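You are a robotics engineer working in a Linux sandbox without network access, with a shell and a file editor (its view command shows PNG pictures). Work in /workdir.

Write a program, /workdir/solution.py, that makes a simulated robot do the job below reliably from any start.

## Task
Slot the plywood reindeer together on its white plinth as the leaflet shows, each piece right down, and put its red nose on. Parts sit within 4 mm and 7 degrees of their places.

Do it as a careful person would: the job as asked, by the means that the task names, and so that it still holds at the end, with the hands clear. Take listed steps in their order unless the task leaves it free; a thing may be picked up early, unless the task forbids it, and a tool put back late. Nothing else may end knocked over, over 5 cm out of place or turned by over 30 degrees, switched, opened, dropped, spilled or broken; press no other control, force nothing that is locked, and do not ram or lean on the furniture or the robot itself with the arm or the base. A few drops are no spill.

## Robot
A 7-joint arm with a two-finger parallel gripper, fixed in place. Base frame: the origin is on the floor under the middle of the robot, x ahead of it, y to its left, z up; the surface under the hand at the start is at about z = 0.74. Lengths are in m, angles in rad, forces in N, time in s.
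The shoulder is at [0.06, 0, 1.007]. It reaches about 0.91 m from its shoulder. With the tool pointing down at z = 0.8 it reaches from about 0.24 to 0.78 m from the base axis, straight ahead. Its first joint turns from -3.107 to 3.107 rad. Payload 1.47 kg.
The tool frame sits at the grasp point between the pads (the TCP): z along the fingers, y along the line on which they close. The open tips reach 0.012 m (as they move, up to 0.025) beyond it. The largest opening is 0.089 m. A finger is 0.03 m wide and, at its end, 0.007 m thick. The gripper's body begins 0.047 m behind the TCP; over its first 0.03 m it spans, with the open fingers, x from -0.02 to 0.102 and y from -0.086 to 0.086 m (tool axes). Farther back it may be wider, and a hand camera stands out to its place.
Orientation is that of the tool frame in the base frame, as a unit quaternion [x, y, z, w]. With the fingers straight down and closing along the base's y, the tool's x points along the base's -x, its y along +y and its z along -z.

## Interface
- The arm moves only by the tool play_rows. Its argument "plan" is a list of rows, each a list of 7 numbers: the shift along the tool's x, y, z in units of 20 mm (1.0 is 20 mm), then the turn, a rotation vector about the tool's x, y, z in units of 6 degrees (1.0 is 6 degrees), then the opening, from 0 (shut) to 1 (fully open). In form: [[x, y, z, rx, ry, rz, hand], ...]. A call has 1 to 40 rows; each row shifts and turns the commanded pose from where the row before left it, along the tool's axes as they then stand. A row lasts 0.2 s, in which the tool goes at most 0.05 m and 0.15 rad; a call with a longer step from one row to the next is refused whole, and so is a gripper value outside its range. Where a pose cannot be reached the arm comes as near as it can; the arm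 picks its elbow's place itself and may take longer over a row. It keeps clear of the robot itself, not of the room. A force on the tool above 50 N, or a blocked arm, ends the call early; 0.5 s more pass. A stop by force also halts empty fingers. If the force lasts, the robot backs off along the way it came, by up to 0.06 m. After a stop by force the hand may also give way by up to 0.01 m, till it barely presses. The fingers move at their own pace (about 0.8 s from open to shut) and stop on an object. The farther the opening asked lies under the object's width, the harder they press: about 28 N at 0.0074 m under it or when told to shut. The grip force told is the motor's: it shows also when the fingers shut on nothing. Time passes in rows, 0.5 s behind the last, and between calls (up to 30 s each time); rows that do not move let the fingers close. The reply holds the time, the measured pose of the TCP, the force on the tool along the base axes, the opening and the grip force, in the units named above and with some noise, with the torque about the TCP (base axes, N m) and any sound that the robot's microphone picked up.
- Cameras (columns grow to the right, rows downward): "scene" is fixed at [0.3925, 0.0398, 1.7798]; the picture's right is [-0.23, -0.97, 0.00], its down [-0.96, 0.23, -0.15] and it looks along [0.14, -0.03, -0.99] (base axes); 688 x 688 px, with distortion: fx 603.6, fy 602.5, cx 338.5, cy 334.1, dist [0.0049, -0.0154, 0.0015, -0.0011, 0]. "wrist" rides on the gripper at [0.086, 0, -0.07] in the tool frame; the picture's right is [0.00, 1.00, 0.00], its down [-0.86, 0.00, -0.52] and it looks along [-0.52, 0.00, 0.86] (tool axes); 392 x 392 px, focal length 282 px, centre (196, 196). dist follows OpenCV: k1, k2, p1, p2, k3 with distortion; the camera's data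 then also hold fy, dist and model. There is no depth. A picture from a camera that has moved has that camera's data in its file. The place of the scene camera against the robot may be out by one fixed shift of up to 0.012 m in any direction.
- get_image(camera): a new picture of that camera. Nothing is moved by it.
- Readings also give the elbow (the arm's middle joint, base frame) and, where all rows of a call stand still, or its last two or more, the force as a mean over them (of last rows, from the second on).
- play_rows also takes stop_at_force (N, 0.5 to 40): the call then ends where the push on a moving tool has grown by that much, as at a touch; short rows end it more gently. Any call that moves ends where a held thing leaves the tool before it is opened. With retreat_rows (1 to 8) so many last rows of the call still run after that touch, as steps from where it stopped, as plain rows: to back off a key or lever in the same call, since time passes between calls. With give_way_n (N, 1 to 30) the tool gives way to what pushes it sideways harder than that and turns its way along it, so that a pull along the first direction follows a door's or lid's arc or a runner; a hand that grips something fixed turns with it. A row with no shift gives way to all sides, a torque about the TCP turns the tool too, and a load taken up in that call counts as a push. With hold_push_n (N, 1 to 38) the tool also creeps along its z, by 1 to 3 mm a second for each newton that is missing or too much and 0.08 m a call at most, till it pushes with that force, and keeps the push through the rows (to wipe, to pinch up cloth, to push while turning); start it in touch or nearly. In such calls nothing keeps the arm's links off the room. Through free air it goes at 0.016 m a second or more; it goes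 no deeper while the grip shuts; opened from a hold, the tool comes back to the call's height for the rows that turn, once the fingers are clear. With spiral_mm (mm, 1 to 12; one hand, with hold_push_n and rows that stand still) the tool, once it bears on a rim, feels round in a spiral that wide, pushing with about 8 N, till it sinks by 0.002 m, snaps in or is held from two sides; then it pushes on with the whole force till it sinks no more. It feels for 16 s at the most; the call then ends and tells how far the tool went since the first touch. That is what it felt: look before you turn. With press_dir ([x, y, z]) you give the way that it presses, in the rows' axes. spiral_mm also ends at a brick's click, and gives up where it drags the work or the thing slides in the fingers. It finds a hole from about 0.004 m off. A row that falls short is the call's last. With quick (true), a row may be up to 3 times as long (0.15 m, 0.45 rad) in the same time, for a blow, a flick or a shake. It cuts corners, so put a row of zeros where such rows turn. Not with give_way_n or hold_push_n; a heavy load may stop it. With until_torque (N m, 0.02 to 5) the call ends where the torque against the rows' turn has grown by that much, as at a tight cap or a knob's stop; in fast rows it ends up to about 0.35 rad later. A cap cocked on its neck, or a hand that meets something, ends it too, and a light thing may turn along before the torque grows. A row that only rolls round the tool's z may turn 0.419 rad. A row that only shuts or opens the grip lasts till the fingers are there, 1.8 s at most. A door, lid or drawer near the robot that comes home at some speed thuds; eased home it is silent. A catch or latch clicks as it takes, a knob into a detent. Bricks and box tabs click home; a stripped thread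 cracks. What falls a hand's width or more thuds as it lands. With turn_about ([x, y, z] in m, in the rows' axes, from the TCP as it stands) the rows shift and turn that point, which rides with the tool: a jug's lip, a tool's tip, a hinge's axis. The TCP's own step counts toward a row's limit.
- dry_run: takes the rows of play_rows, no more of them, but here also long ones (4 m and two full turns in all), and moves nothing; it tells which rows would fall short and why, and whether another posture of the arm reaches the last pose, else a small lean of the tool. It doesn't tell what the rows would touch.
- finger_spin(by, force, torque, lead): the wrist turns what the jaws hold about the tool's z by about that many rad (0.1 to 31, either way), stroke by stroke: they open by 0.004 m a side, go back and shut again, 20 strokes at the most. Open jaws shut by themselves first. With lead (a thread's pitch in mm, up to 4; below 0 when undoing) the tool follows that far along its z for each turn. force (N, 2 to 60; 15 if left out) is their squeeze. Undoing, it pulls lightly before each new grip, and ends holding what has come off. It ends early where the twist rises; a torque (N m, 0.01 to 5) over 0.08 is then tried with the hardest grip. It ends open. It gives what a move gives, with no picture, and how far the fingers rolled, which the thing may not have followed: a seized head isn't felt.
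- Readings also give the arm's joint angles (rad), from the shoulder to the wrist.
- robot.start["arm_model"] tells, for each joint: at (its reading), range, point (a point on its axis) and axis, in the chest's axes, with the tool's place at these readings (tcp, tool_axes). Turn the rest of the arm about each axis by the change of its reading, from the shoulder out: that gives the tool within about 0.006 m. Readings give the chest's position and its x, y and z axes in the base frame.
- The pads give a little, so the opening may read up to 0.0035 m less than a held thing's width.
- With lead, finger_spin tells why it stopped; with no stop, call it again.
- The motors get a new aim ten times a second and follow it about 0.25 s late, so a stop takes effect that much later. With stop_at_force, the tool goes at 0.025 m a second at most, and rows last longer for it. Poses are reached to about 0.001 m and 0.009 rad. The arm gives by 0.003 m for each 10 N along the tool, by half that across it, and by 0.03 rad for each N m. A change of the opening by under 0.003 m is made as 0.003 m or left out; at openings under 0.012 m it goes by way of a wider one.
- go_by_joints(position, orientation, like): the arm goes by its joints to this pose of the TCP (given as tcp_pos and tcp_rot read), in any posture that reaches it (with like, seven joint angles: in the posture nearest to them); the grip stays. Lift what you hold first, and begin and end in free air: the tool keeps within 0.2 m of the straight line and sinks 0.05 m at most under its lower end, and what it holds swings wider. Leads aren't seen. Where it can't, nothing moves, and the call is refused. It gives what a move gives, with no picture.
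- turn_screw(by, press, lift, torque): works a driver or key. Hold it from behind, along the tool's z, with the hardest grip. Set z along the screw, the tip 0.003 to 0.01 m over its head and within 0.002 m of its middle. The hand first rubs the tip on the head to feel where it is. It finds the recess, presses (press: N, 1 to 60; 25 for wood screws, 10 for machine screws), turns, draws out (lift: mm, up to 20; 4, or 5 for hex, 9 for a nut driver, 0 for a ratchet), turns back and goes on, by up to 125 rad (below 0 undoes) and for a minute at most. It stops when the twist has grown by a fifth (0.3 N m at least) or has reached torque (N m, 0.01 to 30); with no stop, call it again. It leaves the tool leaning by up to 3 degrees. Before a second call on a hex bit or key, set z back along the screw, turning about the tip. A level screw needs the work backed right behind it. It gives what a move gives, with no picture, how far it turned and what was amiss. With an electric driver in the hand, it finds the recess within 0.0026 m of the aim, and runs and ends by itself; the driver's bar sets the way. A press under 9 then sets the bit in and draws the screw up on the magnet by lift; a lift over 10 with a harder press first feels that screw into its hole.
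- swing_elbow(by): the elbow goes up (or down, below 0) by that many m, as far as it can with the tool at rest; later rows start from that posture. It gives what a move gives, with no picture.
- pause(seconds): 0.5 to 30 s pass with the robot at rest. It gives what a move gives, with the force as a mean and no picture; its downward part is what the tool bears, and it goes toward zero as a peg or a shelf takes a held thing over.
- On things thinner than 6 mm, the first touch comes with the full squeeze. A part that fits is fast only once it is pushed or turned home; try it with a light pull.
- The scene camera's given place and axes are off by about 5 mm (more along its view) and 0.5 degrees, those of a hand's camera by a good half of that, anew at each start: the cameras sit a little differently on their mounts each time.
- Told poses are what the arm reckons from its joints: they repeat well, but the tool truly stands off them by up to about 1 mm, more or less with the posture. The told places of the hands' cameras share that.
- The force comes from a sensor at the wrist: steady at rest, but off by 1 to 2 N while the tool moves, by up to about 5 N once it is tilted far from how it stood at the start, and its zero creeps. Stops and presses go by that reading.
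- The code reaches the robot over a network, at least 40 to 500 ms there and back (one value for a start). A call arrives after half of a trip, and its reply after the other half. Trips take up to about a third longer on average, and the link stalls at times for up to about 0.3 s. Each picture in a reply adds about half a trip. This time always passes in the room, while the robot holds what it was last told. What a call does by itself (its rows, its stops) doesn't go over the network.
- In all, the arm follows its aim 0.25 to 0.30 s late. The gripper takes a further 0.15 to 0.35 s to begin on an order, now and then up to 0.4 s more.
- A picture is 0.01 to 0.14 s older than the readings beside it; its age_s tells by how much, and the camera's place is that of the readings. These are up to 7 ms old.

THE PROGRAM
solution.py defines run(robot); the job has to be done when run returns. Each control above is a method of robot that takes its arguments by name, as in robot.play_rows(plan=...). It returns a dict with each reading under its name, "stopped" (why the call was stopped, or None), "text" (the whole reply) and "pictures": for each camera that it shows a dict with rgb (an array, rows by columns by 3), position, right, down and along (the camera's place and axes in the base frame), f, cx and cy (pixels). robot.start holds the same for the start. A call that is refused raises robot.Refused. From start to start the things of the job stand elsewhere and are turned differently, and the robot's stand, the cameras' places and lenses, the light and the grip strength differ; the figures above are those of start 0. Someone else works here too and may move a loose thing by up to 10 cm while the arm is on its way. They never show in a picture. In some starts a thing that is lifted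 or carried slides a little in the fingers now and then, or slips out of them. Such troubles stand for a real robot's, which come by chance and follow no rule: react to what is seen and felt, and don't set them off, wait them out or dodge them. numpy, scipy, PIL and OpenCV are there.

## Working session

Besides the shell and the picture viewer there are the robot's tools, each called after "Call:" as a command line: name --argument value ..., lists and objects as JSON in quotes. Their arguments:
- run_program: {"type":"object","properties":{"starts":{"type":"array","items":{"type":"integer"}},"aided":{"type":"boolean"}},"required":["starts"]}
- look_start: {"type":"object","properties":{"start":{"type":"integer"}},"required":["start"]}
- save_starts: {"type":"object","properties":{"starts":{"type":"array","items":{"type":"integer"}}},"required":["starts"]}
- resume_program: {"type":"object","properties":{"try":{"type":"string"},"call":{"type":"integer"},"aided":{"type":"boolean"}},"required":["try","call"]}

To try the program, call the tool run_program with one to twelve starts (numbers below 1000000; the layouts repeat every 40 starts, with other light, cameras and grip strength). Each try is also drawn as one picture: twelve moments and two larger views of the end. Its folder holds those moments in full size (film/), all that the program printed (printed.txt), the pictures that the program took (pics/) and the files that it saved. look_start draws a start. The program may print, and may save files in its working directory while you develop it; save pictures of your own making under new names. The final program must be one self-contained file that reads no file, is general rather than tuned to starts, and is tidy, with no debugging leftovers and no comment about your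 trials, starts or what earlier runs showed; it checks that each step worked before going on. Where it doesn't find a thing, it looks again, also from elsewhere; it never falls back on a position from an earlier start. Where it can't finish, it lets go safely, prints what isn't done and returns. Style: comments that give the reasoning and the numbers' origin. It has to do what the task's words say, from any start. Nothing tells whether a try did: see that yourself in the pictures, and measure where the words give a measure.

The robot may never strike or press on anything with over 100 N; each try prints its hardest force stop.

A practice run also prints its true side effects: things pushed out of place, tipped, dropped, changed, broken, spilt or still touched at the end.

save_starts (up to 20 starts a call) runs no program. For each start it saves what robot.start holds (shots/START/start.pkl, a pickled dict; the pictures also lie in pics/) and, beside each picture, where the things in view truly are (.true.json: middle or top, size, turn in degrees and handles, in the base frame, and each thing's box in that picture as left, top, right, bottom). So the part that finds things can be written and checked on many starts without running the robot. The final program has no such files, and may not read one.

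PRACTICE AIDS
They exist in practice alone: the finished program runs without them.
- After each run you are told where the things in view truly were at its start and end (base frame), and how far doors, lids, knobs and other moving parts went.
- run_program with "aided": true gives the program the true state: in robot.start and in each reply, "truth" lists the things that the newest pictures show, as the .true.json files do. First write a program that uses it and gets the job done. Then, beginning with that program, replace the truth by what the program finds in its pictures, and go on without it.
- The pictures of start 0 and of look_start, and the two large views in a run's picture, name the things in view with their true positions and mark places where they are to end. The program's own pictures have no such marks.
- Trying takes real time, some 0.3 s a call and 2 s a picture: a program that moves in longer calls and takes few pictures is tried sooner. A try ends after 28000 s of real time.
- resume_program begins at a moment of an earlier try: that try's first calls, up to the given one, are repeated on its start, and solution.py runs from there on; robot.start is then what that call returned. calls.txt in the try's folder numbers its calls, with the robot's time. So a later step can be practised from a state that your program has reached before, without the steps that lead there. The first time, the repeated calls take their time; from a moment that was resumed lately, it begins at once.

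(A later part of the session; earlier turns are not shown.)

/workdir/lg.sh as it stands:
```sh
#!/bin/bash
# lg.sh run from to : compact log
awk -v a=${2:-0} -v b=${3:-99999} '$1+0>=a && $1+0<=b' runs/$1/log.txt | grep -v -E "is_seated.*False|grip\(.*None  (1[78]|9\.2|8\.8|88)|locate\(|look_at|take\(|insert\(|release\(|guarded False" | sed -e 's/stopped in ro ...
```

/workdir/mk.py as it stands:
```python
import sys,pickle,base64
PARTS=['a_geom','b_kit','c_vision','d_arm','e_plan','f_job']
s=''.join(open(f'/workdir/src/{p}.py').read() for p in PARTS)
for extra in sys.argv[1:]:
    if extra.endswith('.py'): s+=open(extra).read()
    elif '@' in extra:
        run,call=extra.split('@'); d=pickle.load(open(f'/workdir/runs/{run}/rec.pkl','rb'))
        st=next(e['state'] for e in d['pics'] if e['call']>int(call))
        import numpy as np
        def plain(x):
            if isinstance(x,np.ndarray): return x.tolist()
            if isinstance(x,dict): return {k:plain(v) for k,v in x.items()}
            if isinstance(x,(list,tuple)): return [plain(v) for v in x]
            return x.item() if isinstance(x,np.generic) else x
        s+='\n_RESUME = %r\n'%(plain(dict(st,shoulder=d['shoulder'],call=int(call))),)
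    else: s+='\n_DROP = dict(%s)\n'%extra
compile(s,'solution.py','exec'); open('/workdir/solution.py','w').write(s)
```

```bash
cd /workdir && cat src/e_plan.py; cat dev.py
```

```text
# --------------------------------------------------------------------------------------------------
# Planning: where the hand has room, how to take a piece, and where to put it
# --------------------------------------------------------------------------------------------------

# The hand behind the fingers, as boxes in the tool frame: palm, body, a block opposite the camera,
# the camera, its bracket, and the wrist. Measured in scene pictures, with 3 mm added all round.
HAND = np.array([((-25, 25), (-53, 53), (-90, -46)), ((-40, 40), (-53, 53), (-163, -87)),
                 ((-61, -27), (-23, 23), (-138, -82)), ((69, 120), (-20, 20), (-108, -65)),
                 ((34, 93), (-9, 9), (-143, -82)), ((-51, 51), (-51, 51), (-293, -157))])
GAP = 9.0  # how much wider than a piece the fingers open; more would not fit beside its neighbours
STANDOFF = 40.0  # the straight way to and from a grip, about the length of the pads
LIFT = 25.0  # the straight way up from where a piece lies; rails and pegs are 12 mm high at most
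HOVER = 40.0  # a carried piece comes no nearer to its slot at speed, since it may have slid down


@dataclass(eq=False)
class Grip:
    pose: np.ndarray  # the tool's, in the piece's frame
    width: float
    cost: float = 0  # all costs are counted in degrees of lean that would be as unwelcome
    hold: tuple = ()  # the same for grips that take the piece at the same place


@dataclass
class Transfer:
    grip: Grip
    target: np.ndarray  # the piece's pose at the end
    short: float  # how far over that it is let go
    seats: bool  # whether the target is its seat


def hand_limits(opening, margin, sweep=0.0):
    """Lower and upper corners of the hand's boxes, grown by margin and backward by sweep."""
    limits = np.vstack([finger_limits(opening), HAND]) + [-margin, margin]
    return limits[..., 0] - [0, 0, sweep], limits[..., 1]


def any_inside(points, low, high):
    near = points[((points > low.min(0)) & (points < high.max(0))).all(1)][:, None]
    return ((near > low) & (near < high)).all(2).any()


def pinch(width, lean, depth):
    """The tool's pose for a pinch at the origin of a frame whose z points down and whose y is the
    closing line. The pads' lowest corner is depth under the origin, and the strip of the pads that
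    is level with the origin is centred on it."""
    pad = apply(pose(y=-lean), lattice(np.linspace(-15, 15, 31), [0], np.linspace(-25, 0, 26)))
    down = depth - pad[:, 2].max()
    middle = pad[abs(pad[:, 2] + down) < 3, 0].mean()
    return pose((-middle, 0, down), y=-lean) @ pose((0, 0, -fingertip(width)))


# Near the table the hand can lean 60 degrees with the camera on top, and 30 with it underneath.
LEANS = (0, -15, 15, -22, 22, -30, 30, -45, -60)


@cache
def plate_grips(piece):
    """Grips by the faces, from any side; and by the edges, which can turn a lying piece upright."""
    # Each face grip is turned about a point of the pads, 10 mm behind the tips.
    hands = [pose(y=turn) @ hand_pose((0, 0, fingertip(PLY) - 10), yaw)
             for turn, yaw in lattice(np.arange(-180, 180, 10), (0, 180))]
    holds = [(x, z + 10, 6 * rank) for rank, (x, z) in enumerate(FACE_HOLDS[piece.kind])]
    holds += [(x, z, 80) for x, y, z in piece.patches[0][::2] if y < 0]  # at need, anywhere
    grips = [Grip(pose((x, 0, z)) @ T, PLY, cost, (x, z)) for x, z, cost in holds for T in hands]
    for rank, (x, z, direction, width, play) in enumerate(EDGE_HOLDS[piece.kind]):
        # The tips stop 1.5 or 3 mm short of the far face, which may lie on the table.
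        pinches = [(pinch(width, lean, PLY / 2 - short), 40 + 10 * rank + 8 * short)
                   for lean in LEANS for short in (1.5, 3)]
        for face, flip, shift in lattice((-90, 90), (0, 180), spaced(-play, play, 4)):
            frame = pose((x, 0, z), y=-direction, x=face, z=90 + flip) @ pose((shift, 0, 0))
            grips += [Grip(frame @ T, width, cost + 2 * abs(shift), (x, z, direction))
                      for T, cost in pinches]
    return grips


def ball_grips(piece):
    """Grips from all round. A pad on the flat, which spans 36 degrees round the axis, would turn
    the nose in the fingers; so the closing line should keep 50 degrees off the axis."""
    width, grips = 2 * NOSE.radius, []
    for yaw, lean in lattice(np.arange(0, 360, 15), LEANS):
        frame = inv(piece.pose) @ hand_pose(piece.place, yaw, lean)
        on_flat = abs(frame[2, 1]) > np.cos(np.radians(50))
        for x, depth in BALL_HOLDS:
            T = frame @ pose((x, 0, depth - fingertip(width)))
            cost = 1.5 * abs(x) + 6 * (7 - depth) + 200 * on_flat
            grips.append(Grip(T, width, cost, (yaw % 180,)))
    return grips


def rough_grips(piece):
    """For a plate that is caught in an odd attitude: the hand comes from above and closes on any
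    part that it can get round. The pads then turn the plate in line with them."""
    grips, attitudes = [], lattice(np.arange(0, 360, 20), (0, -25, 25))
    for hold, (yaw, lean) in product(piece.patches[0][::3], attitudes):
        point = apply(piece.pose, hold)
        T = inv(piece.pose) @ hand_pose(point, yaw, lean) @ pose((0, 0, 4 - fingertip(PLY)))
        x, y, z = apply(inv(T), piece.skin).T
        y = y[(abs(x) < 16) & (z < fingertip(PLY))]  # what lies between the pads
        if PLY < np.ptp(y) < 35:
            cost = 2 * np.ptp(y) + 0.5 * norm((point - piece.place)[:2])
            centred = T @ pose((0, (y.min() + y.max()) / 2, 0))
            grips.append(Grip(centred, np.ptp(y), cost, tuple(hold)))
    return grips


class Space:
    """The free space among the known things, with one of them left out."""

    def __init__(self, board, plinth, things, shoulder, at_need=False):
        cloud = np.vstack([apply(thing.pose, thing.skin) for thing in (board, *things)])
        self.cloud = cloud[np.argsort(cloud[:, 2])]
        self.tree = cKDTree(self.cloud, balanced_tree=False, compact_nodes=False)
        self.board, self.plinth, self.shoulder, self.at_need = board, plinth, shoulder, at_need
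        self.table = board.pose[2, 3] - BOARD_THICKNESS

    def heights(self, points):
        """How high the points are over what lies under them: the table, the board or the plinth."""
        heights = points[:, 2] - self.table
        for slab in (self.board, self.plinth):
            local = apply(inv(slab.pose), points)
            over = (abs(local[:, :2]) < slab.shapes[0].high).all(1)
            heights = np.where(over, local[:, 2], heights)
        return heights

    def gaps(self, points, most):
        """How near each point is to anything, up to most."""
        gaps, _ = self.tree.query(points, distance_upper_bound=most)
        return np.minimum(gaps, np.minimum(points[:, 2] - self.table, most))

    def gap(self, points, most):
        return self.gaps(points, most).min()

    def bears(self, piece):
        """Whether the piece could rest where it is thought to be, neither sunk in nor afloat,
        allowing for the error of pictures from afar."""
        points = apply(piece.pose, piece.skin)
        return (self.heights(points) < -5).mean() < 0.15 and self.gap(points, 15) < 15

    def posture(self, T):
        """With the elbow up: the elbow, the wrist joint, how much reach is left, and the wrist's
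        bend and roll. From the arm's model: the links are 298 and 351 mm long, the forearm's axis
        is 12.75 degrees off its link, and the wrist joint is 247 behind and 76 beside the TCP."""
        def across(v, axis):
            return unit(v - dot(v, axis)[..., None] * axis)

        z = T[..., :3, 2]
        point = T[..., :3, 3] - 247 * z - self.shoulder
        forearm = unit(unit(point) - 0.5 * UP)
        for _ in range(3):
            wrist = point - 76 * across(forearm, z)
            span = norm(wrist, axis=-1, keepdims=True)
            line, above = unit(wrist), across(UP, unit(wrist))
            angle = np.arccos(np.clip((351 ** 2 + span ** 2 - 298 ** 2) / (2 * 351 * span), -1, 1))
            slope = angle + np.radians(12.75)
            forearm = np.cos(slope) * line - np.sin(slope) * above
        elbow = wrist + 351 * (np.sin(angle) * above - np.cos(angle) * line)
        reach, bend = 298 + 351 - span[..., 0], angle_between(forearm, z)
        roll = angle_between(across(z, forearm), -across(line + above, forearm))
        return elbow + self.shoulder, wrist + self.shoulder, reach, bend, roll

    def strain(self, T):
        """How awkward a pose is, in degrees of lean. It is infinite where the arm would be nearly
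        stretched out or folded up; and, unless there is need, where the wrist is nearly straight
        or rolled far, since the elbow then has to swing wide for a small move."""
        _, _, reach, bend, roll = self.posture(T)
        swing, spin = swing_and_spin(T)
        awkward, total = 60 if self.at_need else np.inf, 0.05 * abs(spin)
        # For each measure: where it begins to matter, its limit, and the cost there and beyond.
        for value, easy, limit, cost, beyond in ((reach, 32, 6, 45, np.inf),
                                                 (reach, 440, 510, 45, np.inf),
                                                 (bend, 35, 15, 50, awkward),
                                                 (roll, 75, 120, 45, awkward),
                                                 (abs(spin), 120, 160, 40, np.inf),
                                                 (norm(swing, axis=-1), 0, 95, 57, np.inf)):
            share = ramp(value, easy, limit)
            total = total + np.where(share < 1, share * cost, beyond)
        return total

    def clear(self, T, opening, margin, sweep=0.0):
        """Whether hand and forearm stay margin away from everything, and over this table."""
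        low, high = hand_limits(opening, margin, sweep)
        corners = apply(T, np.where(lattice(*[(0, 1)] * 3)[:, None], high, low).reshape(-1, 3))
        lowest = corners[:, 2].min()
        # With the elbow out of place, the wrist joint may hang under a leaning hand.
        hanging = T[2, 3] - 247 * T[2, 2] - 76 * norm(T[:2, 2]) - 60
        aside = abs(apply(inv(self.board.pose), corners)[:, 0]).max()
        if min(lowest, hanging) < self.table or aside > TABLE_END:
            return False
        points = self.cloud[np.searchsorted(self.cloud[:, 2], lowest):]
        if any_inside(apply(inv(T), points), low, high):
            return False
        # The wrist joint's housing is up to 75 mm thick from its middle, the forearm less.
        elbow, wrist, *_ = self.posture(T)
        return self.gap(np.linspace(wrist, elbow, 7)[:5], 110) > 75 + margin

    def within_reach(self, T):
        """The pose, drawn in toward the shoulder as far as is needed."""
        while self.posture(T)[2] < 15:
            T = pose(10 * unit(self.shoulder - T[:3, 3]) * [1, 1, 0]) @ T
        return T

    def gate(self, T, opening):
        """The pose drawn back along the fingers till the hand is 8 mm clear of everything, or as
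        far as it has room to. Between there and T the hand moves straight and slowly."""
        for back in range(10, 160, 10):
            farther = T @ pose((0, 0, -10))
            enough = self.clear(T, opening, 8) or not self.clear(farther, opening, 0)
            if (enough and back > STANDOFF) or self.posture(farther)[2] < 3:
                break
            T = farther
        return T

    def route(self, start, goal, opening, load=None):
        """The lowest way, up, across and down, that keeps 25 mm from everything once it is away
        from its ends, or less if it must; None if there is none. load: a held piece's points in
        the tool frame."""
        def passable(T):
            away = min(norm(T[:3, 3] - start[:3, 3]) - 6, norm(T[:3, 3] - goal[:3, 3]))
            margin = np.clip(0.5 * away, -3, most)
            return (self.posture(T)[2] > 2 and self.clear(T, opening, margin)
                    and (load is None or margin <= 0 or self.gap(apply(T, load), margin) == margin))

        def free(a, b):
            path = between(a, b, 12)  # tried in a scattered order, which finds a hindrance sooner
            return all(passable(T) for first in range(5) for T in path[first::5])

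        def corner(end, height):
            """Straight over an end if that can be reached from it, else off to one side."""
            slants = np.array([(0, 0, 1), (0, -0.4, 1), (0, 0.4, 1), (-0.4, 0, 1), (0.4, 0, 1)])
            shifts = slants * (height - end[2, 3])
            corners = (self.within_reach(pose(shift) @ end) for shift in shifts)
            return next((T for T in corners if free(end, T)), None)

        def through(*stops):
            """Each leg ends with two rows at rest, or the lagging arm would cut the corner."""
            step = 1.5 * most + 5 if load is None else most + 5
            return [T for a, b in zip(stops, stops[1:]) for T in (*between(a, b, step), b, b)][:-2]

        top = max(start[2, 3], goal[2, 3])
        for most in (25, 12, 5, 2):
            if free(start, goal):
                return through(start, goal)
            for height in np.arange(top, max(top + 1, self.table + 400), 30):
                a, b = corner(start, height), corner(goal, height)
                if a is not None and b is not None and free(a, b):
                    return through(start, a, b, goal)
        return None


class Planner:
    """Lists ways to move one piece nearer to its seat, the best first."""

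    def __init__(self, piece, space, failed=()):
        """failed: holds that are not to be used."""
        self.piece, self.space, self.failed = piece, space, failed
        self.grips = plate_grips(piece) if piece.flat else ball_grips(piece)
        self.seats = piece.parent.pose @ piece.seat @ piece.twins
        self.fits, self.takes = {}, {}

    def slides(self, way, most):
        """Shifts along way, 5 mm apart, as far as the piece goes without running into anything.
        One that is stuck in a slot seems a little sunk in already; that may not get worse."""
        def sunk(shift):
            return (self.space.gaps(core + shift, 2) < 2).sum()

        core = apply(self.piece.pose, self.piece.core)
        limit, shifts = 1.5 * sunk(0) + 1, np.outer(range(5, most + 1, 5), way)
        return [shifts[0], *takewhile(lambda shift: sunk(shift) <= limit, shifts[1:])]

    @cached_property
    def lift(self):
        """The shift that gets the piece 6 mm clear of everything, or as clear as can be: straight
        up, which is a long way if it is stuck in a slot, or else aslant from under an overhang."""
        skin, options = apply(self.piece.pose, self.piece.skin), []
        for way in unit(np.vstack([UP, circle(0.6, 12) + UP, circle(3, 12) + UP])):
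            options += [(self.space.gap(skin + shift, 6), -abs(norm(shift) - LIFT), shift)
                        for shift in self.slides(way, 75)]
            gap, _, shift = max(options, key=lambda option: option[:2])
            if gap == 6:
                break
        return shift

    def sorted_grips(self, grips, *places):
        """(cost, grip, places) for each pick of one pose from each stack of places, the cheapest
        first. Each 20 mm that the piece has to go count as a degree of lean."""
        if not grips:
            return
        poses, costs = np.array([g.pose for g in grips]), np.array([g.cost for g in grips], float)
        for stack in places:
            strains = self.space.strain((stack[None] @ poses[:, None]).reshape(-1, 4, 4))
            strains = strains.reshape(len(grips), *[1] * (costs.ndim - 1), -1)
            far = norm(apply(stack, self.piece.middle) - self.piece.place, axis=1)
            costs = costs[..., None] + strains + far / 20
        for flat in np.argsort(costs, None)[:np.isfinite(costs).sum()]:
            index, *picks = np.unravel_index(flat, costs.shape)
            if self.fits_hand(grips[index]):
                picked = (stack[pick] for stack, pick in zip(places, picks))
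                yield costs.flat[flat], grips[index], *picked

    def fits_hand(self, grip):
        """Whether the open hand gets round the piece without touching it."""
        if grip not in self.fits:
            points = apply(inv(grip.pose), self.piece.skin)
            self.fits[grip] = not any_inside(points, *hand_limits(grip.width + GAP, 1.0, STANDOFF))
        return self.fits[grip] or self.piece.held

    def can_take(self, grip, place, lift):
        """Whether the hand has room to come in, close, and lift the piece from place. The margins
        are as small as the error of a close look, and the hand goes in with a light touch."""
        key, T, clear = (grip, place.tobytes()), place @ grip.pose, self.space.clear
        if key not in self.takes:
            self.takes[key] = (grip.hold not in self.failed
                               and clear(T, grip.width, 0.6)
                               and clear(T, grip.width + GAP, 0.6, STANDOFF)
                               and clear(pose(lift) @ T, grip.width, 1.0)
                               and self.space.strain(T @ pose((0, 0, -STANDOFF))) < np.inf)
        return self.takes[key]

    def shortfall(self, grip, target, seats):
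        """How far over target the hand must let go to have room; None if that is too far. In a
        slot, the piece slides the rest of the way if it is 9 mm in. Elsewhere it may drop 8 mm,
        unless it would topple or roll away; or farther, if it is in the hand already."""
        def has_room(height):
            T = raised(target @ grip.pose, height)
            return clear(T, grip.width, margin) and clear(T, grip.width + GAP, margin, STANDOFF)

        clear, margin = self.space.clear, 1.2 if seats else 0.6
        drop = LIFT if self.piece.held else 8 if self.piece.flat and target[2, 2] < 0.99 else 0
        most, top = (self.piece.travel - 9, self.piece.travel + HOVER) if seats else (drop, LIFT)
        above = [raised(target @ grip.pose, height) for height in spaced(most, top, 12)]
        if not (has_room(most) and self.space.strain(above[-1]) < np.inf
                and all(clear(T, grip.width, margin) for T in above)):
            return None
        return next(height for height in spaced(0, most, 2) if has_room(height))

    def resting(self, attitude):
        """Poses of the piece on the bare table, 85 mm before the board. It leans as it does in the
        given pose, and is turned about the upright in steps of 15 degrees."""
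        spots = lattice((-300, -150, 0, 150, 300), [-235], [-BOARD_THICKNESS])
        turns = twisted([(*spot, 0, 0, yaw) for spot in apply(self.space.board.pose, spots)
                         for yaw in range(0, 360, 15)])
        foot = apply(attitude, self.piece.middle)
        foot[2] = apply(attitude, self.piece.skin)[:, 2].min()
        return turns @ pose(-foot) @ attitude

    def transfers(self):
        """To its seat if that can be done; else into a better attitude; else just into the open."""
        def usable(grips):
            return [grip for _, grip, _ in self.sorted_grips(grips, here[None])
                    if self.can_take(grip, here, self.lift)]

        here = self.piece.pose
        # The nose goes onto its peg only from an upright stand, where its axis is known exactly.
        if self.piece.flat or angle_between(here[:3, 2], UP) < 10:
            yield from self.ways_to_seat(here[None])
        takes = usable(self.grips)
        if takes and self.piece.flat:
            yield from self.ways_to_lay_out(takes[:300])
        elif takes:
            yield from self.ways_to_right(takes)
        yield from self.ways_to_set_down(takes, here)
        if self.piece.flat and abs(here[2, 1]) < 0.97:  # more than 14 degrees off lying flat
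            yield from self.ways_to_set_down(usable(rough_grips(self.piece)), here)

    def ways_to_seat(self, here):
        """Each millimetre that the piece is left to slide by itself counts 1.2 degrees of lean."""
        found = []
        for cost, grip, place, seat in self.sorted_grips(self.grips, here, self.seats):
            takeable = self.can_take(grip, place, self.lift)
            short = self.shortfall(grip, seat, True) if takeable else None
            if short is not None:
                found.append((cost + 1.2 * short, Transfer(grip, seat, short, True)))
                found.sort(key=lambda way: way[0])
            while found and found[0][0] <= cost:
                yield found.pop(0)[1]
        yield from (transfer for _, transfer in found)

    def ways_to_lay_out(self, takes):
        """A plate is put in the open, turned so that it can go on from there: stood up, to be taken
        to its seat by the faces; or laid flat, to be seated or stood up by the edges."""
        stands = self.resting(pose())
        flats = np.vstack([self.resting(pose(x=face)) for face in (-90, 90)])
        faces = [grip for grip in self.grips if grip.width == PLY]
        edges = [grip for grip in self.grips if grip.width > PLY]
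        for rests, grips, ends in ((stands, faces, self.seats), (flats, edges, self.seats),
                                   (flats, edges, stands[::7])):
            onward, tried = [], set()  # the best grips for going on, and the rests that suit them
            for _, grip, end in self.sorted_grips(grips, ends):
                if (len(onward) < 30 and grip not in onward
                        and self.shortfall(grip, end, ends is self.seats) is not None):
                    onward.append(grip)
            for _, grip, rest in self.sorted_grips(onward, rests):
                if rest.tobytes() not in tried and self.can_take(grip, rest, LIFT * UP):
                    tried.add(rest.tobytes())
                    yield from islice(self.ways_to_rest(takes, rest[None]), 2)

    def ways_to_right(self, takes):
        """The nose is set down as near upright as the hand can turn it: within 30 degrees it
        rights itself, else the next transfer goes on from where it settles."""
        options = []
        for grip, lean in product(takes, LEANS):
            hand = hand_pose((0, 0, 0), 0, lean)
            turn = hand @ inv(grip.pose)
            pads = apply(hand, [(x, 0, fingertip(grip.width)) for x in (-15, 15)])
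            if pads[:, 2].min() > apply(turn, self.piece.skin)[:, 2].min() + 1:
                effort = self.space.strain(self.piece.pose @ grip.pose) + 0.6 * abs(lean)
                tilt = max(angle_between(turn[:3, 2], UP), 8)
                options.append((3 * tilt + effort + grip.cost, grip, turn))
        for _, grip, turn in sorted(options, key=lambda option: option[0])[:60]:
            yield from islice(self.ways_to_rest([grip], self.resting(turn)), 1)

    def ways_to_set_down(self, grips, place):
        """The piece is moved into the open as it is, to settle there as it will. But a plate that
        could stay standing on a wrong edge is leant over, so that it comes to lie flat."""
        choices = [self.resting(place)]
        if self.piece.flat and place[2, 2] < 0.98 and abs(place[2, 1]) < 0.5:
            leans = np.array([40, -40]) - np.degrees(np.arcsin(place[2, 1]))
            turns = twisted(np.outer(leans, np.r_[0, 0, 0, unit(np.cross(place[:3, 1], UP))]))
            choices.insert(0, np.vstack([self.resting(turn @ place) for turn in turns]))
        for rests, grip in product(choices, grips):
            yield from islice(self.ways_to_rest([grip], rests), 2)

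    def ways_to_rest(self, grips, rests):
        """Those rests where the hand has room and the piece is 10 mm clear of other things."""
        for _, grip, rest in self.sorted_grips(grips, rests):
            short = self.shortfall(grip, rest, False)
            skin = apply(raised(rest, 12), self.piece.skin)
            if short is not None and self.space.gap(skin, 10) == 10:
                yield Transfer(grip, rest, short, False)

    def shoves(self):
        """Level shifts that would give the piece more room overhead, the best first."""
        def room(shift):
            return sum(self.space.gaps(skin[::5] + shift + height * UP, height).mean()
                       for height in (15, 35, 70))

        skin = apply(self.piece.pose, self.piece.skin)
        shifts = [shift for way in circle(1, 16) for shift in self.slides(way, 60)[2:]]
        gains = np.array([room(shift) - room(0) - norm(shift) / 10 for shift in shifts])
        return [shifts[index] for index in np.argsort(-gains) if gains[index] > 0]

    def pushes(self):
        """Where no grip has room, the shut fingers push the piece toward the open, their lowest
        corner 2 mm over the floor, or over a bar. Gives the tool's poses before and after."""
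        skin, hands = apply(self.piece.pose, self.piece.skin), []
        heights = [height for height in (2, 11.5) if height < 0.7 * np.ptp(skin[:, 2])]
        attitudes = lattice(heights, range(0, 360, 30), (0, -30, 30, -45, -60))
        for height, yaw, lean in attitudes:
            corner = np.array([15 * np.sign(lean), 0, fingertip(0)])
            T = hand_pose(self.piece.place, yaw, lean) @ pose(-corner)
            hands.append(raised(T, skin[:, 2].min() + height - self.piece.place[2]))
        costs = self.space.strain(np.array(hands)) + 20 * attitudes[:, 0]
        for shift, index in product(self.shoves(), np.argsort(costs)[:np.isfinite(costs).sum()]):
            start, back = hands[index], pose(-3 * unit(shift))
            while any_inside(apply(inv(start), skin), *hand_limits(0, 2, STANDOFF)):
                start = back @ start
            end = pose(shift) @ inv(back) @ start
            path = start, end, *between(start, end, 8)
            if all(self.space.clear(T, 0, 0.8, STANDOFF) for T in path):
                yield start, end
import pickle,glob,re,sys,time,os
def source(parts):
    s=''.join(open(f'/workdir/src/{p}.py').read() for p in parts)
    return s
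PARTS=['a_geom','b_kit','c_vision','d_arm','e_plan','f_job']
open('/workdir/all_.py','w').write(source(PARTS))
exec(compile(source(PARTS),'/workdir/all_.py','exec'))
np.set_printoptions(precision=2,suppress=True,linewidth=170)
def pic(f):
    d=pickle.load(open(f,'rb')); p=Picture(d['pictures']['wrist'],np.array(d['tcp_pos'])*1000,d['width']*1000); p.d=d; p.name=os.path.basename(f); return p
def overlay(E,p,things,sc=3,reach=2):
    im=cv2.resize((255*(p.rgb/255)**0.8).astype(np.uint8),None,fx=sc,fy=sc,interpolation=cv2.INTER_CUBIC)
    for t in things:
        if t.pose is None or not t.shapes: continue
        pts,px,n,rim=E.visible_edges(t,p)
        if not len(pts): continue
        off,tr=E.find_edges(p,t.colour,px,n,rim,reach)
        for q,o,w,r in zip(px,off,tr,rim):
            c=((0,255,0) if r else (0,255,255)) if (abs(o)<1 and w>(0.2 if r else 0.1)) else ((255,0,255) if r else (0,0,255))
            cv2.circle(im,tuple(np.round(((q+0.5)*sc-0.5)*16).astype(int)),12 if sc>1.5 else 4,c,-1,cv2.LINE_AA,4)
    im=np.ascontiguousarray(im[::-1,::-1]); cv2.putText(im,getattr(p,'name',''),(4,14),0,0.5,(255,255,0)); return im
def sheet(ims,cols,f='m.png'):
    h=max(i.shape[0] for i in ims); w=max(i.shape[1] for i in ims)
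    W=np.zeros((h*((len(ims)+cols-1)//cols),w*cols,3),np.uint8)
    for k,i in enumerate(ims): W[k//cols*h:k//cols*h+i.shape[0],k%cols*w:k%cols*w+i.shape[1]]=i
    cv2.imwrite(f,W[...,::-1])
def rect(E,p,T,ur,vr,sc=6,y=0,gamma=0.7,step=10):
    U,V=np.meshgrid(np.arange(ur[0],ur[1],1/sc),np.arange(vr[1],vr[0],-1/sc))
    X=apply(T,np.stack([U,0*U+y,V],-1).reshape(-1,3)); q=E.project(p,X).reshape(*U.shape,2)
    im=np.clip(read(p.rgb,q,cv2.INTER_CUBIC),0,255)
    from vis0 import grid
    return grid(im,ur,vr,sc,step,gamma)

class Rec:
    """Replay of a harness recording: r=Rec('020_start4'); p=r.pic(i); j=r.world(i)"""
    def __init__(s,name):
        d=pickle.load(open(f'/workdir/runs/{name}/rec.pkl','rb')); s.pics=d['pics']; s.final=d['final']; s.shoulder=d['shoulder']; s.name=name
    def pic(s,i):
        e=s.pics[i]; raw=dict(e['raw']); raw['rgb']=cv2.imdecode(np.frombuffer(raw['png'],np.uint8),1)
        p=Picture(raw,e['tool'][:3,3],e['width']); p.name=f'#{i}'; p.index=i; p.truth=e['truth']; return p
    def world(s,i):
        st=s.pics[i]['state'] if i<len(s.pics) else s.final; e=s.pics[min(i,len(s.pics)-1)]
        class A(Arm):
            def __init__(a): a.shoulder=s.shoulder; a.opening=e['width']
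            pose=e["tool"]; width=e["width"]; tangled=False
            def can_follow(a,path): return True
        j=Job.__new__(Job); real=globals()['Arm']; globals()['Arm']=lambda r:A()
        try: j.__init__(None)
        finally: globals()['Arm']=real
        if 'leaflet' in st['things']: j.eyes.things.append(make_leaflet(j.board))
        if st['racks']: j.eyes.things.append(Thing('racks','board',[],[Prism(o,t,f) for o,t,f in st['racks']]))
        for t in [j.board,*j.eyes.things]: t.pose,t.held=st['things'][t.name]
        for t in j.eyes.things:
            if t.name in ('racks','leaflet'): t.pose=j.board.pose
        j.eyes.mount=st['mount']; j.eyes.white=st['white']; j.by={t.name:t for t in [j.board,*j.eyes.things]}
        j.seated=[j.by[n] for n in st['seated']]
        return j
    def view(s,i,after=None,names=None,sc=1.5):
        j=s.world(i+1 if after is None else after); p=s.pic(i)
        return overlay(j.eyes,p,[t for t in j.eyes.things if names is None or t.name in names],sc)
```

```bash
cd /workdir && python3 mk.py harness.py
```

```text
(no output)
```

Call:
run_program --starts '[140,148]' --aided true

```text
start 140: the program ran to its end; ended at 649 s after 337 calls; force stops 0; side effects: none; picture: runs/040_start140/film.png
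truly, at the start (base frame, m): pair of reindeer legs middle [0.617, 0.385, 0.8], turned -90.0 degrees; pair of reindeer legs middle [0.617, 0.325, 0.8], turned -90.0 degrees; reindeer body middle [0.747, 0.312, 0.812], turned -90.0 degrees; reindeer saddle middle [0.617, -0.195, 0.772], turned -90.0 degrees; reindeer ears middle [0.617, -0.26, 0.764], turned -90.0 degrees; reindeer antlers middle [0.617, -0.13, 0.794], turned -90.0 degrees; reindeer nose middle [0.737, -0.165, 0.766], turned -90.0 degrees
truly, at the end (base frame, m): pair of reindeer legs middle [0.631, 0.104, 0.814], turned -89.0 degrees; pair of reindeer legs middle [0.632, 0.014, 0.814], turned -90.0 degrees; reindeer body middle [0.632, 0.036, 0.884], turned -90.0 degrees; reindeer saddle middle [0.631, 0.067, 0.865], turned -90.0 degrees; reindeer ears middle [0.632, -0.001, 0.94], turned -89.0 degrees; reindeer antlers middle [0.632, -0.025, 0.967], turned -90.0 degrees; reindeer nose middle [0.632, -0.064, 0.934], turned -152.0 degrees; reindeer plinth middle [0.632, 0.059, 0.762], turned -90.0 degrees
Setback: cannot get the ears to go in
Setback: the piece slipped out of the fingers
The reindeer is finished.

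start 148: the program ran to its end; ended at 470 s after 261 calls; force stops 0; side effects: none; picture: runs/040_start148/film.png
truly, at the start (base frame, m): pair of reindeer legs middle [0.567, 0.335, 0.8], turned -90.0 degrees; pair of reindeer legs middle [0.567, 0.275, 0.8], turned -90.0 degrees; reindeer body middle [0.697, 0.262, 0.812], turned -90.0 degrees; reindeer saddle middle [0.567, -0.245, 0.772], turned -90.0 degrees; reindeer ears middle [0.567, -0.31, 0.764], turned -90.0 degrees; reindeer antlers middle [0.567, -0.18, 0.794], turned -90.0 degrees; reindeer nose middle [0.687, -0.215, 0.766], turned -90.0 degrees; reindeer plinth middle [0.582, 0.01, 0.762], turned -90.0 degrees; reindeer work board middle [0.637, 0.01, 0.752], turned -90.0 degrees
truly, at the end (base frame, m): pair of reindeer legs middle [0.582, 0.056, 0.814], turned -90.0 degrees; pair of reindeer legs middle [0.581, -0.034, 0.814], turned -90.0 degrees; reindeer body middle [0.582, -0.012, 0.884], turned -90.0 degrees; reindeer saddle middle [0.582, 0.019, 0.865], turned -90.0 degrees; reindeer ears middle [0.581, -0.049, 0.94], turned -90.0 degrees; reindeer antlers middle [0.581, -0.073, 0.967], turned -90.0 degrees; reindeer nose middle [0.581, -0.112, 0.934], turned -150.0 degrees; reindeer plinth middle [0.582, 0.011, 0.762], turned -90.0 degrees; reindeer work board middle [0.637, 0.01, 0.752], turned -90.0 degrees
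The reindeer is finished.
```

```bash
cd /workdir && python3 mk.py && ./lg.sh 040_start140 0 520 200 | grep -v "^ *[0-9.]* c[0-9]* fit [a-z ]*\[#[0-9]* #" | head -190
```

```text
 0.0 c0 look_round()
 32.9 c23 survey() -> [#0 #1 #2 #3 #4 #5] 
 32.9 c23 fit fingers [#0] 1.00 moved[ 0.1 -0. 3.3 -0.2 0.1 0.1]
 32.9 c23 search(body, [#0 #1 #2 #3 #4 #5]) -> 0.87 (3.0s) body: [747.2 312.4 815.3] yaw-89.8 tilt0.9 err[0.2 0.4 3.3] T:yaw-90.0 tilt0
 32.9 c23 search(front legs, [#0 #1 #2 #3 #4 #5]) -> 0.89 (2.3s) front legs: [616.6 325.3 800.6] yaw-179.6 tilt0.2 err[-0.4 0.3 0.6] T:yaw-90.0 tilt0
 32.9 c23 search(hind legs, [#0 #1 #2 #3 #4 #5]) -> 0.88 (2.2s) hind legs: [616.9 386. 799.2] yaw0.6 tilt0.4 err[-0.1 1. -0.8] T:yaw-90.0 tilt0
 32.9 c23 search(antlers, [#0 #1 #2 #3 #4 #5]) -> 0.76 (2.9s) antlers: [ 616.7 -129.8 796.3] yaw0.1 tilt0.1 err[-0.3 0.2 2.3] T:yaw-90.0 tilt0
 32.9 c23 search(saddle, [#0 #1 #2 #3 #4 #5]) -> 0.83 (2.4s) saddle: [ 616.9 -195.4 772.7] yaw-0.1 tilt0.2 err[-0.1 -0.4 0.7] T:yaw-90.0 tilt0
 32.9 c23 search(ears, [#0 #1 #2 #3 #4 #5]) -> 0.85 (2.0s) ears: [ 616.6 -260.2 765.1] yaw180.0 tilt2.2 err[-0.4 -0.2 1.1] T:yaw-90.0 tilt0
 32.9 c23 search(nose, [#0 #1 #2 #3 #4 #5]) -> 1.00 nose: [ 737.2 -165.4 766.6] yaw-34.9 tilt0.0 err[ 0.2 -0.4 0.6] T:yaw-90.0 tilt0
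 63.5 c29 locate -> None front legs: [617.2 325.7 800.9] yaw-179.8 tilt0.4 err[0.2 0.7 0.9] T:yaw-90.0 tilt0
 63.5 c30 choose(front legs) -> <SEAT grip(w9 c0 tip[ 0. 0. 45.] z[ 0. 0. -10.]) to [631.3 15.1 830.7] spin-1 lean0> 
 71.2 c34 fit front legs [#8] 0.83 moved[-0.3 -0.6 0.1 -0.1 0.1 -0.1]
 78.9 c37 grip(0) -> None 8.7
 78.9 c38 fit front legs [#9] 0.85 moved[ 0. 0. -0. 0.3 -0. -0.1]
 81.6 c39 take -> True 
 81.6 c40 fit front legs [#10] 0.95 moved[ 0. -0. 0. -0.1 -0. 0. ]
 81.6 c40 track(front legs) -> #10 slid[ 0. -0. 0.] [-0.1 -0. 0. ] front legs*: [616.6 325.7 825.8] yaw179.8 tilt0.3 err[-0.4 0.7 0.8] T:yaw-90.0 tilt0
 90.0 c44 fit front legs [#11] 0.94 moved[ 0. 0. 0. -0.2 0. 0. ]
 90.0 c44 track(front legs) -> #11 slid[0. 0. 5.] [-0.2 0. 0. ] front legs*: [632.7 14.9 828.1] yaw-179.6 tilt0.4 err[0.7 0.9 1.1] T:yaw-90.0 tilt0
 90.0 c44 fit plinth [#11] 0.90 moved[ 1.1 0.4 1.7 0. 0. -0.1]
 91.9 c46 !stopped row 5: the force on the tool changed by as much as was asked [ 0.1 0. -0.6]
 93.7 c46 guarded True off [ 0.5 -0.1 14.4] [ 0.1 0. -0.6]
 111.8 c47 feel_for_hole() -> None [631.5 12.8 837.6]
 129.1 c56 locate -> None front legs: [632. 14.5 814.8] yaw-179.5 tilt0.2 err[0. 0.5 0.8] T:yaw-90.0 tilt0
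 129.1 c56 is_seated(front legs) -> True 
 141.7 c62 locate -> None hind legs: [617. 384.5 800.7] yaw0.1 tilt0.6 err[-0. -0.5 0.7] T:yaw-90.0 tilt0
 141.7 c63 choose(hind legs) -> <SEAT grip(w9 c0 tip[-0. 0. 45.] z[ -0. 0. -10.]) to [631.6 104.5 833. ] spin-9 lean0> 
 148.1 c67 fit hind legs [#16] 0.81 moved[-0.1 0.5 0. 0.5 -0.2 0.1]
 155.8 c70 grip(0) -> None 8.7
 155.8 c71 fit hind legs [#17] 0.89 moved[ 0. 0.1 0. 0. -0. -0. ]
 158.4 c72 take -> True 
 158.4 c73 fit hind legs [#18] 0.96 moved[ 0. 0. 0. -0. 0. -0.]
 158.4 c73 track(hind legs) -> #18 slid[0. 0. 0.] [-0. 0. -0.] hind legs*: [616.9 384.7 826.2] yaw0.1 tilt0.1 err[-0.1 0.7 1.2] T:yaw-90.0 tilt0
 166.6 c77 fit hind legs [#19] 0.96 moved[ 0. 0. 0. -0.1 0. -0. ]
 166.6 c77 track(hind legs) -> #19 slid[0. 0. 0.] [-0.1 0. -0. ] hind legs*: [631.7 105.4 836.4] yaw0.5 tilt0.3 err[-0.3 0.4 0.4] T:yaw-89.0 tilt0
 166.6 c77 fit plinth+ [#19] 0.93 moved[-0.5 -0.1 0.1 -0. 0. 0. ]
 190.1 c88 fit plinth+ [#20 #21] 0.95 moved[0.4 0.1 0. 0. 0.1 0. ]
 190.1 c88 locate -> None hind legs: [631.2 105.3 814.5] yaw0.3 tilt0.4 err[0.2 1.3 0.5] T:yaw-90.0 tilt0
 190.1 c88 is_seated(hind legs) -> True 
 206.3 c95 locate -> None body: [746.6 312.3 813.1] yaw-89.8 tilt0.2 err[-0.4 0.3 1.1] T:yaw-90.0 tilt0
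 206.3 c96 choose(body) -> <SEAT grip(w9 c12 tip[55. 0. 77.3] z[-5. 0. -9.]) to [632.3 -8.2 920. ] spin91 lean30> 
 215.2 c100 fit body [#24] 0.89 moved[ 0.7 -0.7 0.1 -0.1 0. -0.2]
 223.1 c103 grip(0) -> None 9.1
 223.1 c104 fit body [#25] 0.88 moved[-0. 0.2 -0.1 0.1 0. -0.1]
 225.8 c105 take -> True 
 225.8 c106 fit body [#26] 0.83 moved[-0. 0. -0. -0. -0. -0.]
 225.8 c106 track(body) -> #26 slid[-0. 0. -0.] [-0. -0. -0.] body*: [747.4 311.1 838.1] yaw-90.4 tilt0.2 err[0.4 0.1 1.1] T:yaw-90.0 tilt0
 234.5 c110 fit body [#27] 0.92 moved[-0. 0. -0. 0. -0. -0.]
 234.5 c110 track(body) -> #27 slid[-0. 0. -0.] [ 0. -0. -0.] body*: [632. 35.9 938.6] yaw-89.7 tilt0.3 err[ 0. -0.1 1.6] T:yaw-90.0 tilt0
 234.5 c110 fit plinth++ [#27] 0.91 moved[ 0.4 -0.7 -0.2 0. -0.1 -0.1]
 260.0 c121 fit plinth++ [#28 #29] 0.94 moved[ 0.1 0.5 0.4 0. -0.1 0.2]
 260.0 c121 locate -> None body: [632. 36.8 885.3] yaw-89.4 tilt0.2 err[-0. -0.2 1.3] T:yaw-89.0 tilt0
 260.0 c121 is_seated(body) -> True 
 272.2 c127 locate -> None saddle: [ 617.1 -195. 772.6] yaw-0.1 tilt0.9 err[ 0.1 -0. 0.6] T:yaw-90.0 tilt0
 272.2 c128 choose(saddle) -> <SEAT grip(w9 c6 tip[21.3 0. 14.2] z[ -2. 0. -10.]) to [657.2 68.2 881.4] spin-5 lean10> 
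 281.3 c132 fit saddle [#32] 0.99 moved[-0.4 0.1 0.2 -0.1 -0.1 -0.2]
 287.7 c135 grip(0) -> None 9.1
 287.7 c136 fit saddle [#33] 0.70 moved[-0. 0. -0. -0. 0. 0.]
 290.4 c137 take -> True 
 290.4 c138 fit saddle [#34] 1.00 moved[-0. 0.1 -0. -0. 0. -0. ]
 290.4 c138 track(saddle) -> #34 slid[-0. 0.1 -0. ] [-0. 0. -0.] saddle*: [ 616.6 -195.6 798.1] yaw-0.1 tilt1.0 err[-0.4 0.4 1.1] T:yaw-90.0 tilt1
 299.8 c142 fit saddle [#35] 1.00 moved[ 0. -0. -0. -0. 0. -0.]
 299.8 c142 track(saddle) -> #35 slid[ 0. -0. -0.] [-0. 0. -0.] saddle*: [632.8 69.7 911.2] yaw0.2 tilt0.1 err[-0.2 0.7 0.2] T:yaw-90.0 tilt0
 299.8 c142 fit plinth+++ [#35] 0.90 moved[-0.5 -0.2 -0.5 -0.2 0. 0.1]
 299.8 c142 fit body [#35] 0.95 moved[ 0.2 -0.1 0.2 -0.2 -0.1 -0.1]
 302.0 c144 !stopped row 14: the force on the tool changed by as much as was asked [-0.1 0.3 0.9]
 305.7 c144 guarded True off [-0.2 -0.6 7.3] [-0.1 0.3 0.9]
 322.3 c153 fit plinth+++ [#36 #37] 0.90 moved[ 0.2 0.2 0.5 0.2 -0. 0.1]
 322.3 c153 locate -> None saddle: [631.2 67.5 866.3] yaw0.6 tilt0.2 err[0.2 0.5 1.3] T:yaw-89.0 tilt0
 322.3 c153 is_seated(saddle) -> True 
 335.5 c159 locate -> None ears: [ 617.2 -260.2 765.1] yaw180.0 tilt1.1 err[ 0.2 -0.2 1.1] T:yaw-90.0 tilt0
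 335.5 c160 choose(ears) -> <SEAT grip(w9 c0 tip[-23. 0. 11.5] z[ 0. 0. -10.]) to [655.3 0.1 962.3] spin1 lean0> 
 342.2 c164 fit ears [#40] 0.80 moved[ 0.1 0. 0.1 -0.1 -0.3 0.5]
 348.6 c167 grip(0) -> None 9.1
 348.6 c168 fit ears [#41] 0.92 moved[-0. 0.1 -0.1 -0. -0.1 0.1]
 351.3 c169 take -> True 
 351.3 c170 fit ears [#42] 0.89 moved[-0. -0. -0.1 0. -0.1 -0. ]
 351.3 c170 track(ears) -> #42 slid[-0. -0. -0.1] [ 0. -0.1 -0. ] ears*: [ 617.7 -260.5 789.7] yaw-179.4 tilt0.9 err[0.7 0.5 0.7] T:yaw-89.0 tilt0
 360.4 c174 fit ears [#43] 0.12 moved[-0. -0.4 -0. 0. 0. 0.1]
 360.4 c174 track(ears) -> #43 slid[-0. -0.4 -0. ] [0. 0. 0.1] ears*: [632.4 1.2 973.3] yaw-179.3 tilt0.4 err[ 4.4 1.2 22.3] T:yaw-90.0 tilt16
 360.4 c174 fit plinth++++ [#43] 0.91 moved[ 0.1 -0.4 0.1 -0. 0. -0. ]
 360.4 c174 fit body [#43] 0.94 moved[ 0.1 -0.1 -0. 0.1 -0.1 0. ]
 362.5 c176 !stopped row 3: the force on the tool changed by as much as was asked [ 0.3 0.2 -0.2]
 363.9 c176 guarded True off [ 0.2 -0.2 27. ] [ 0.3 0.2 -0.2]
 365.8 c178 fit ears [#44] 0.74 moved[ 0. -0.3 0. 0. 0. -0. ]
 365.8 c178 track(ears) -> #44 slid[ 1.8 -0.3 11.4] [ 0. 15. -0.] ears*: [634.8 -1. 967.5] yaw-179.0 tilt15.1 err[7.8 1. 9.5] T:yaw-89.0 tilt13
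 365.8 c178 fit plinth++++ [#44] 0.92 moved[ 0. 0.1 0.1 -0.1 0.1 -0.1]
 365.8 c178 fit body [#44] 0.95 moved[ 0. -0.1 0. -0.1 -0. -0. ]
 368.3 c180 !stopped row 6: the force on the tool changed by as much as was asked [ 0. -0.8 0.5]
 370.2 c180 guarded True off [ 0.3 0.3 22.7] [ 0. -0.8 0.5]
 372.1 c182 fit ears [#45] 0.70 moved[-0. -0.2 -0. 0. 0. -0.2]
 372.1 c182 track(ears) -> #45 slid[ 1.8 -0.2 11.3] [ 0. 15. -0.2] ears*: [633.5 -0.9 969.6] yaw-179.5 tilt0.3 err[10.5 0.1 5.6] T:yaw-90.0 tilt3
 372.1 c182 fit plinth++++ [#45] 0.93 moved[ 0. -0.1 -0.5 -0.1 0. -0. ]
 372.1 c182 fit body [#45] 0.95 moved[ 0.1 -0. 0. -0.2 -0.1 -0.1]
 374.1 c184 !stopped row 6: the force on the tool changed by as much as was asked [-0.6 -0.4 0.5]
 376.2 c184 guarded True off [-0. 0.4 22.1] [-0.6 -0.4 0.5]
 378.0 c186 fit ears [#46] 0.67 moved[-0. -0.1 -0. 0. -0. -0.2]
 378.0 c186 track(ears) -> #46 slid[ 1.6 -0.1 10.5] [ 0. 14. -0.2] ears*: [633.4 -3.2 969.7] yaw-179.6 tilt1.7 err[10.4 -0.2 5.7] T:yaw-90.0 tilt5
 378.0 c186 fit plinth++++ [#46] 0.80 moved[ 0.2 -1.4 0.5 0.1 0.1 -0.2]
 378.0 c186 fit body [#46] 0.94 moved[ 0. -0.1 -0. 0.1 -0.1 0. ]
 380.2 c188 !stopped row 6: the force on the tool changed by as much as was asked [ 0.3 -0.9 0.7]
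 382.2 c188 guarded True off [-0. -0. 22.2] [ 0.3 -0.9 0.7]
 384.0 c190 fit ears [#47] 0.71 moved[-0. -0.1 -0. 0. -0. -0.2]
 384.0 c190 track(ears) -> #47 slid[ 1.6 -0.1 10. ] [ 0. 14. -0.2] ears*: [633.3 -0.6 968.9] yaw-179.5 tilt0.3 err[10.3 0.4 5.9] T:yaw-90.0 tilt3
 384.0 c190 fit plinth++++ [#47] 0.91 moved[-0.4 1.5 -0.5 -0.1 -0. 0.1]
 384.0 c190 fit body [#47] 0.94 moved[ 0.1 0. 0.1 -0. -0. -0. ]
 386.1 c192 !stopped row 5: the force on the tool changed by as much as was asked [-0.1 -0.6 0.8]
 387.9 c192 guarded True off [ 0.2 -0.4 22.2] [-0.1 -0.6 0.8]
 389.7 c194 fit ears [#48] 0.76 moved[-0. -0.2 -0.1 -0. -0.1 -0. ]
 389.7 c194 track(ears) -> #48 slid[ 2.5 -0.2 8.8] [ 0. 13.9 -0. ] ears*: [636.2 -1.1 970.2] yaw-178.9 tilt0.4 err[11.2 0.9 7.2] T:yaw-89.0 tilt4
 389.7 c194 fit plinth++++ [#48] 0.91 moved[-0.2 0.1 0. -0. 0. -0. ]
 389.7 c194 fit body [#48] 0.96 moved[ 0. -0. 0. 0. 0. -0.]
 392.0 c196 !stopped row 6: the force on the tool changed by as much as was asked [-0.4 -0.3 0.6]
 393.9 c196 guarded True off [-0. 0.4 21.9] [-0.4 -0.3 0.6]
 395.8 c197 insert RAISED Setback('cannot get the ears to go in')
 395.8 c197 put_aside(ears)
 401.9 c201 fit ears [#49] 0.69 moved[-0. -0.2 -0. 0. -0. -0.1]
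 401.9 c201 track(ears) -> #49 slid[ 2. -0.2 12.2] [ 0. 16. -0.1] ears*: [ 539.9 0.2 1066.5] yaw179.9 tilt15.9 err[7.9 0.2 8.5] T:yaw-90.0 tilt13
 401.9 c202 fit ears [#50] 0.67 moved[-0. -0.2 -0. 0. -0. -0.1]
 401.9 c202 track(ears) -> #50 slid[ 2. -0.2 12.2] [ 0. 16. -0.1] ears*: [ 539.9 0.3 1066.4] yaw179.9 tilt15.9 err[7.9 0.3 8.4] T:yaw-90.0 tilt13
 401.9 c204 !stopped row 6: the held thing left the tool [-0.1 0.4 0. ]
 401.9 c204 !sound ['heard: thud']
 405.2 c204 put_aside RAISED Slipped('the piece slipped out of the fingers')
 407.3 c205 look_round()
 443.2 c229 survey() -> [#51 #52 #53 #54 #55 #56] 
 443.2 c229 fit plinth++++ [#51 #52 #53 #54 #55 #56] 0.88 moved[-0.3 -0.1 0.1 0.3 0.1 -0. ]
 443.2 c229 search(ears, [#51 #52 #53 #54 #55 #56]) -> 0.95 (2.8s) ears: [512.3 -17.4 756.2] yaw169.0 tilt0.2 err[-0.7 -0.4 1.2] T:yaw-101.0 tilt0
 465.4 c235 fit plinth++++ [#57 #58] 0.95 moved[ 0.8 0.3 0.6 -0.1 -0.1 0. ]
 465.4 c235 locate -> None ears: [512.9 -17.4 756.1] yaw168.9 tilt0.4 err[-0.1 -0.4 1.1] T:yaw-101.0 tilt0
 465.4 c236 choose(ears) -> <SEAT grip(w9 c6 tip[23. 0. 11.5] z[ 0. 0. -10.]) to [609.6 -1. 962.9] spin1 lean0> 
 472.4 c240 fit ears [#59] 0.94 moved[ 0.3 0.2 -0. -0.1 0. 0.1]
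 478.8 c243 grip(0) -> None 8.7
 478.8 c244 fit ears [#60] 0.95 moved[ 0. 0.1 0. -0. -0.1 -0.1]
 481.5 c245 take -> True 
 481.5 c246 fit ears [#61] 0.96 moved[-0. 0. -0. -0. -0.1 -0. ]
 481.5 c246 track(ears) -> #61 slid[-0. 0. -0.] [-0. -0.1 -0. ] ears*: [513.2 -17.1 780.7] yaw168.8 tilt0.3 err[ 0.2 -0.1 0.7] T:yaw-101.0 tilt0
 490.5 c250 fit ears [#62] 0.95 moved[ 0. 0. -0. -0. -0. -0.1]
 490.5 c250 track(ears) -> #62 slid[ 0. 0. -0.] [-0. -0. -0.1] ears*: [633.3 -0.5 973.4] yaw-179.6 tilt0.3 err[0.3 0.5 0.4] T:yaw-90.0 tilt0
 490.5 c250 fit plinth++++ [#62] 0.93 moved[-0.2 -0.1 -0.7 -0.1 -0. 0. ]
 490.5 c250 fit body [#62] 0.90 moved[ 0. 0.1 0.1 -0.1 0. -0. ]
 511.0 c261 fit plinth++++ [#63 #64] 0.93 moved[-0.2 -0.1 -0. 0.1 -0. 0.1]
 511.0 c261 locate -> None ears: [632.6 -0.2 941.3] yaw-179.0 tilt1.0 err[0.6 0.8 1.3] T:yaw-89.0 tilt0
 511.0 c261 is_seated(ears) -> True 
```

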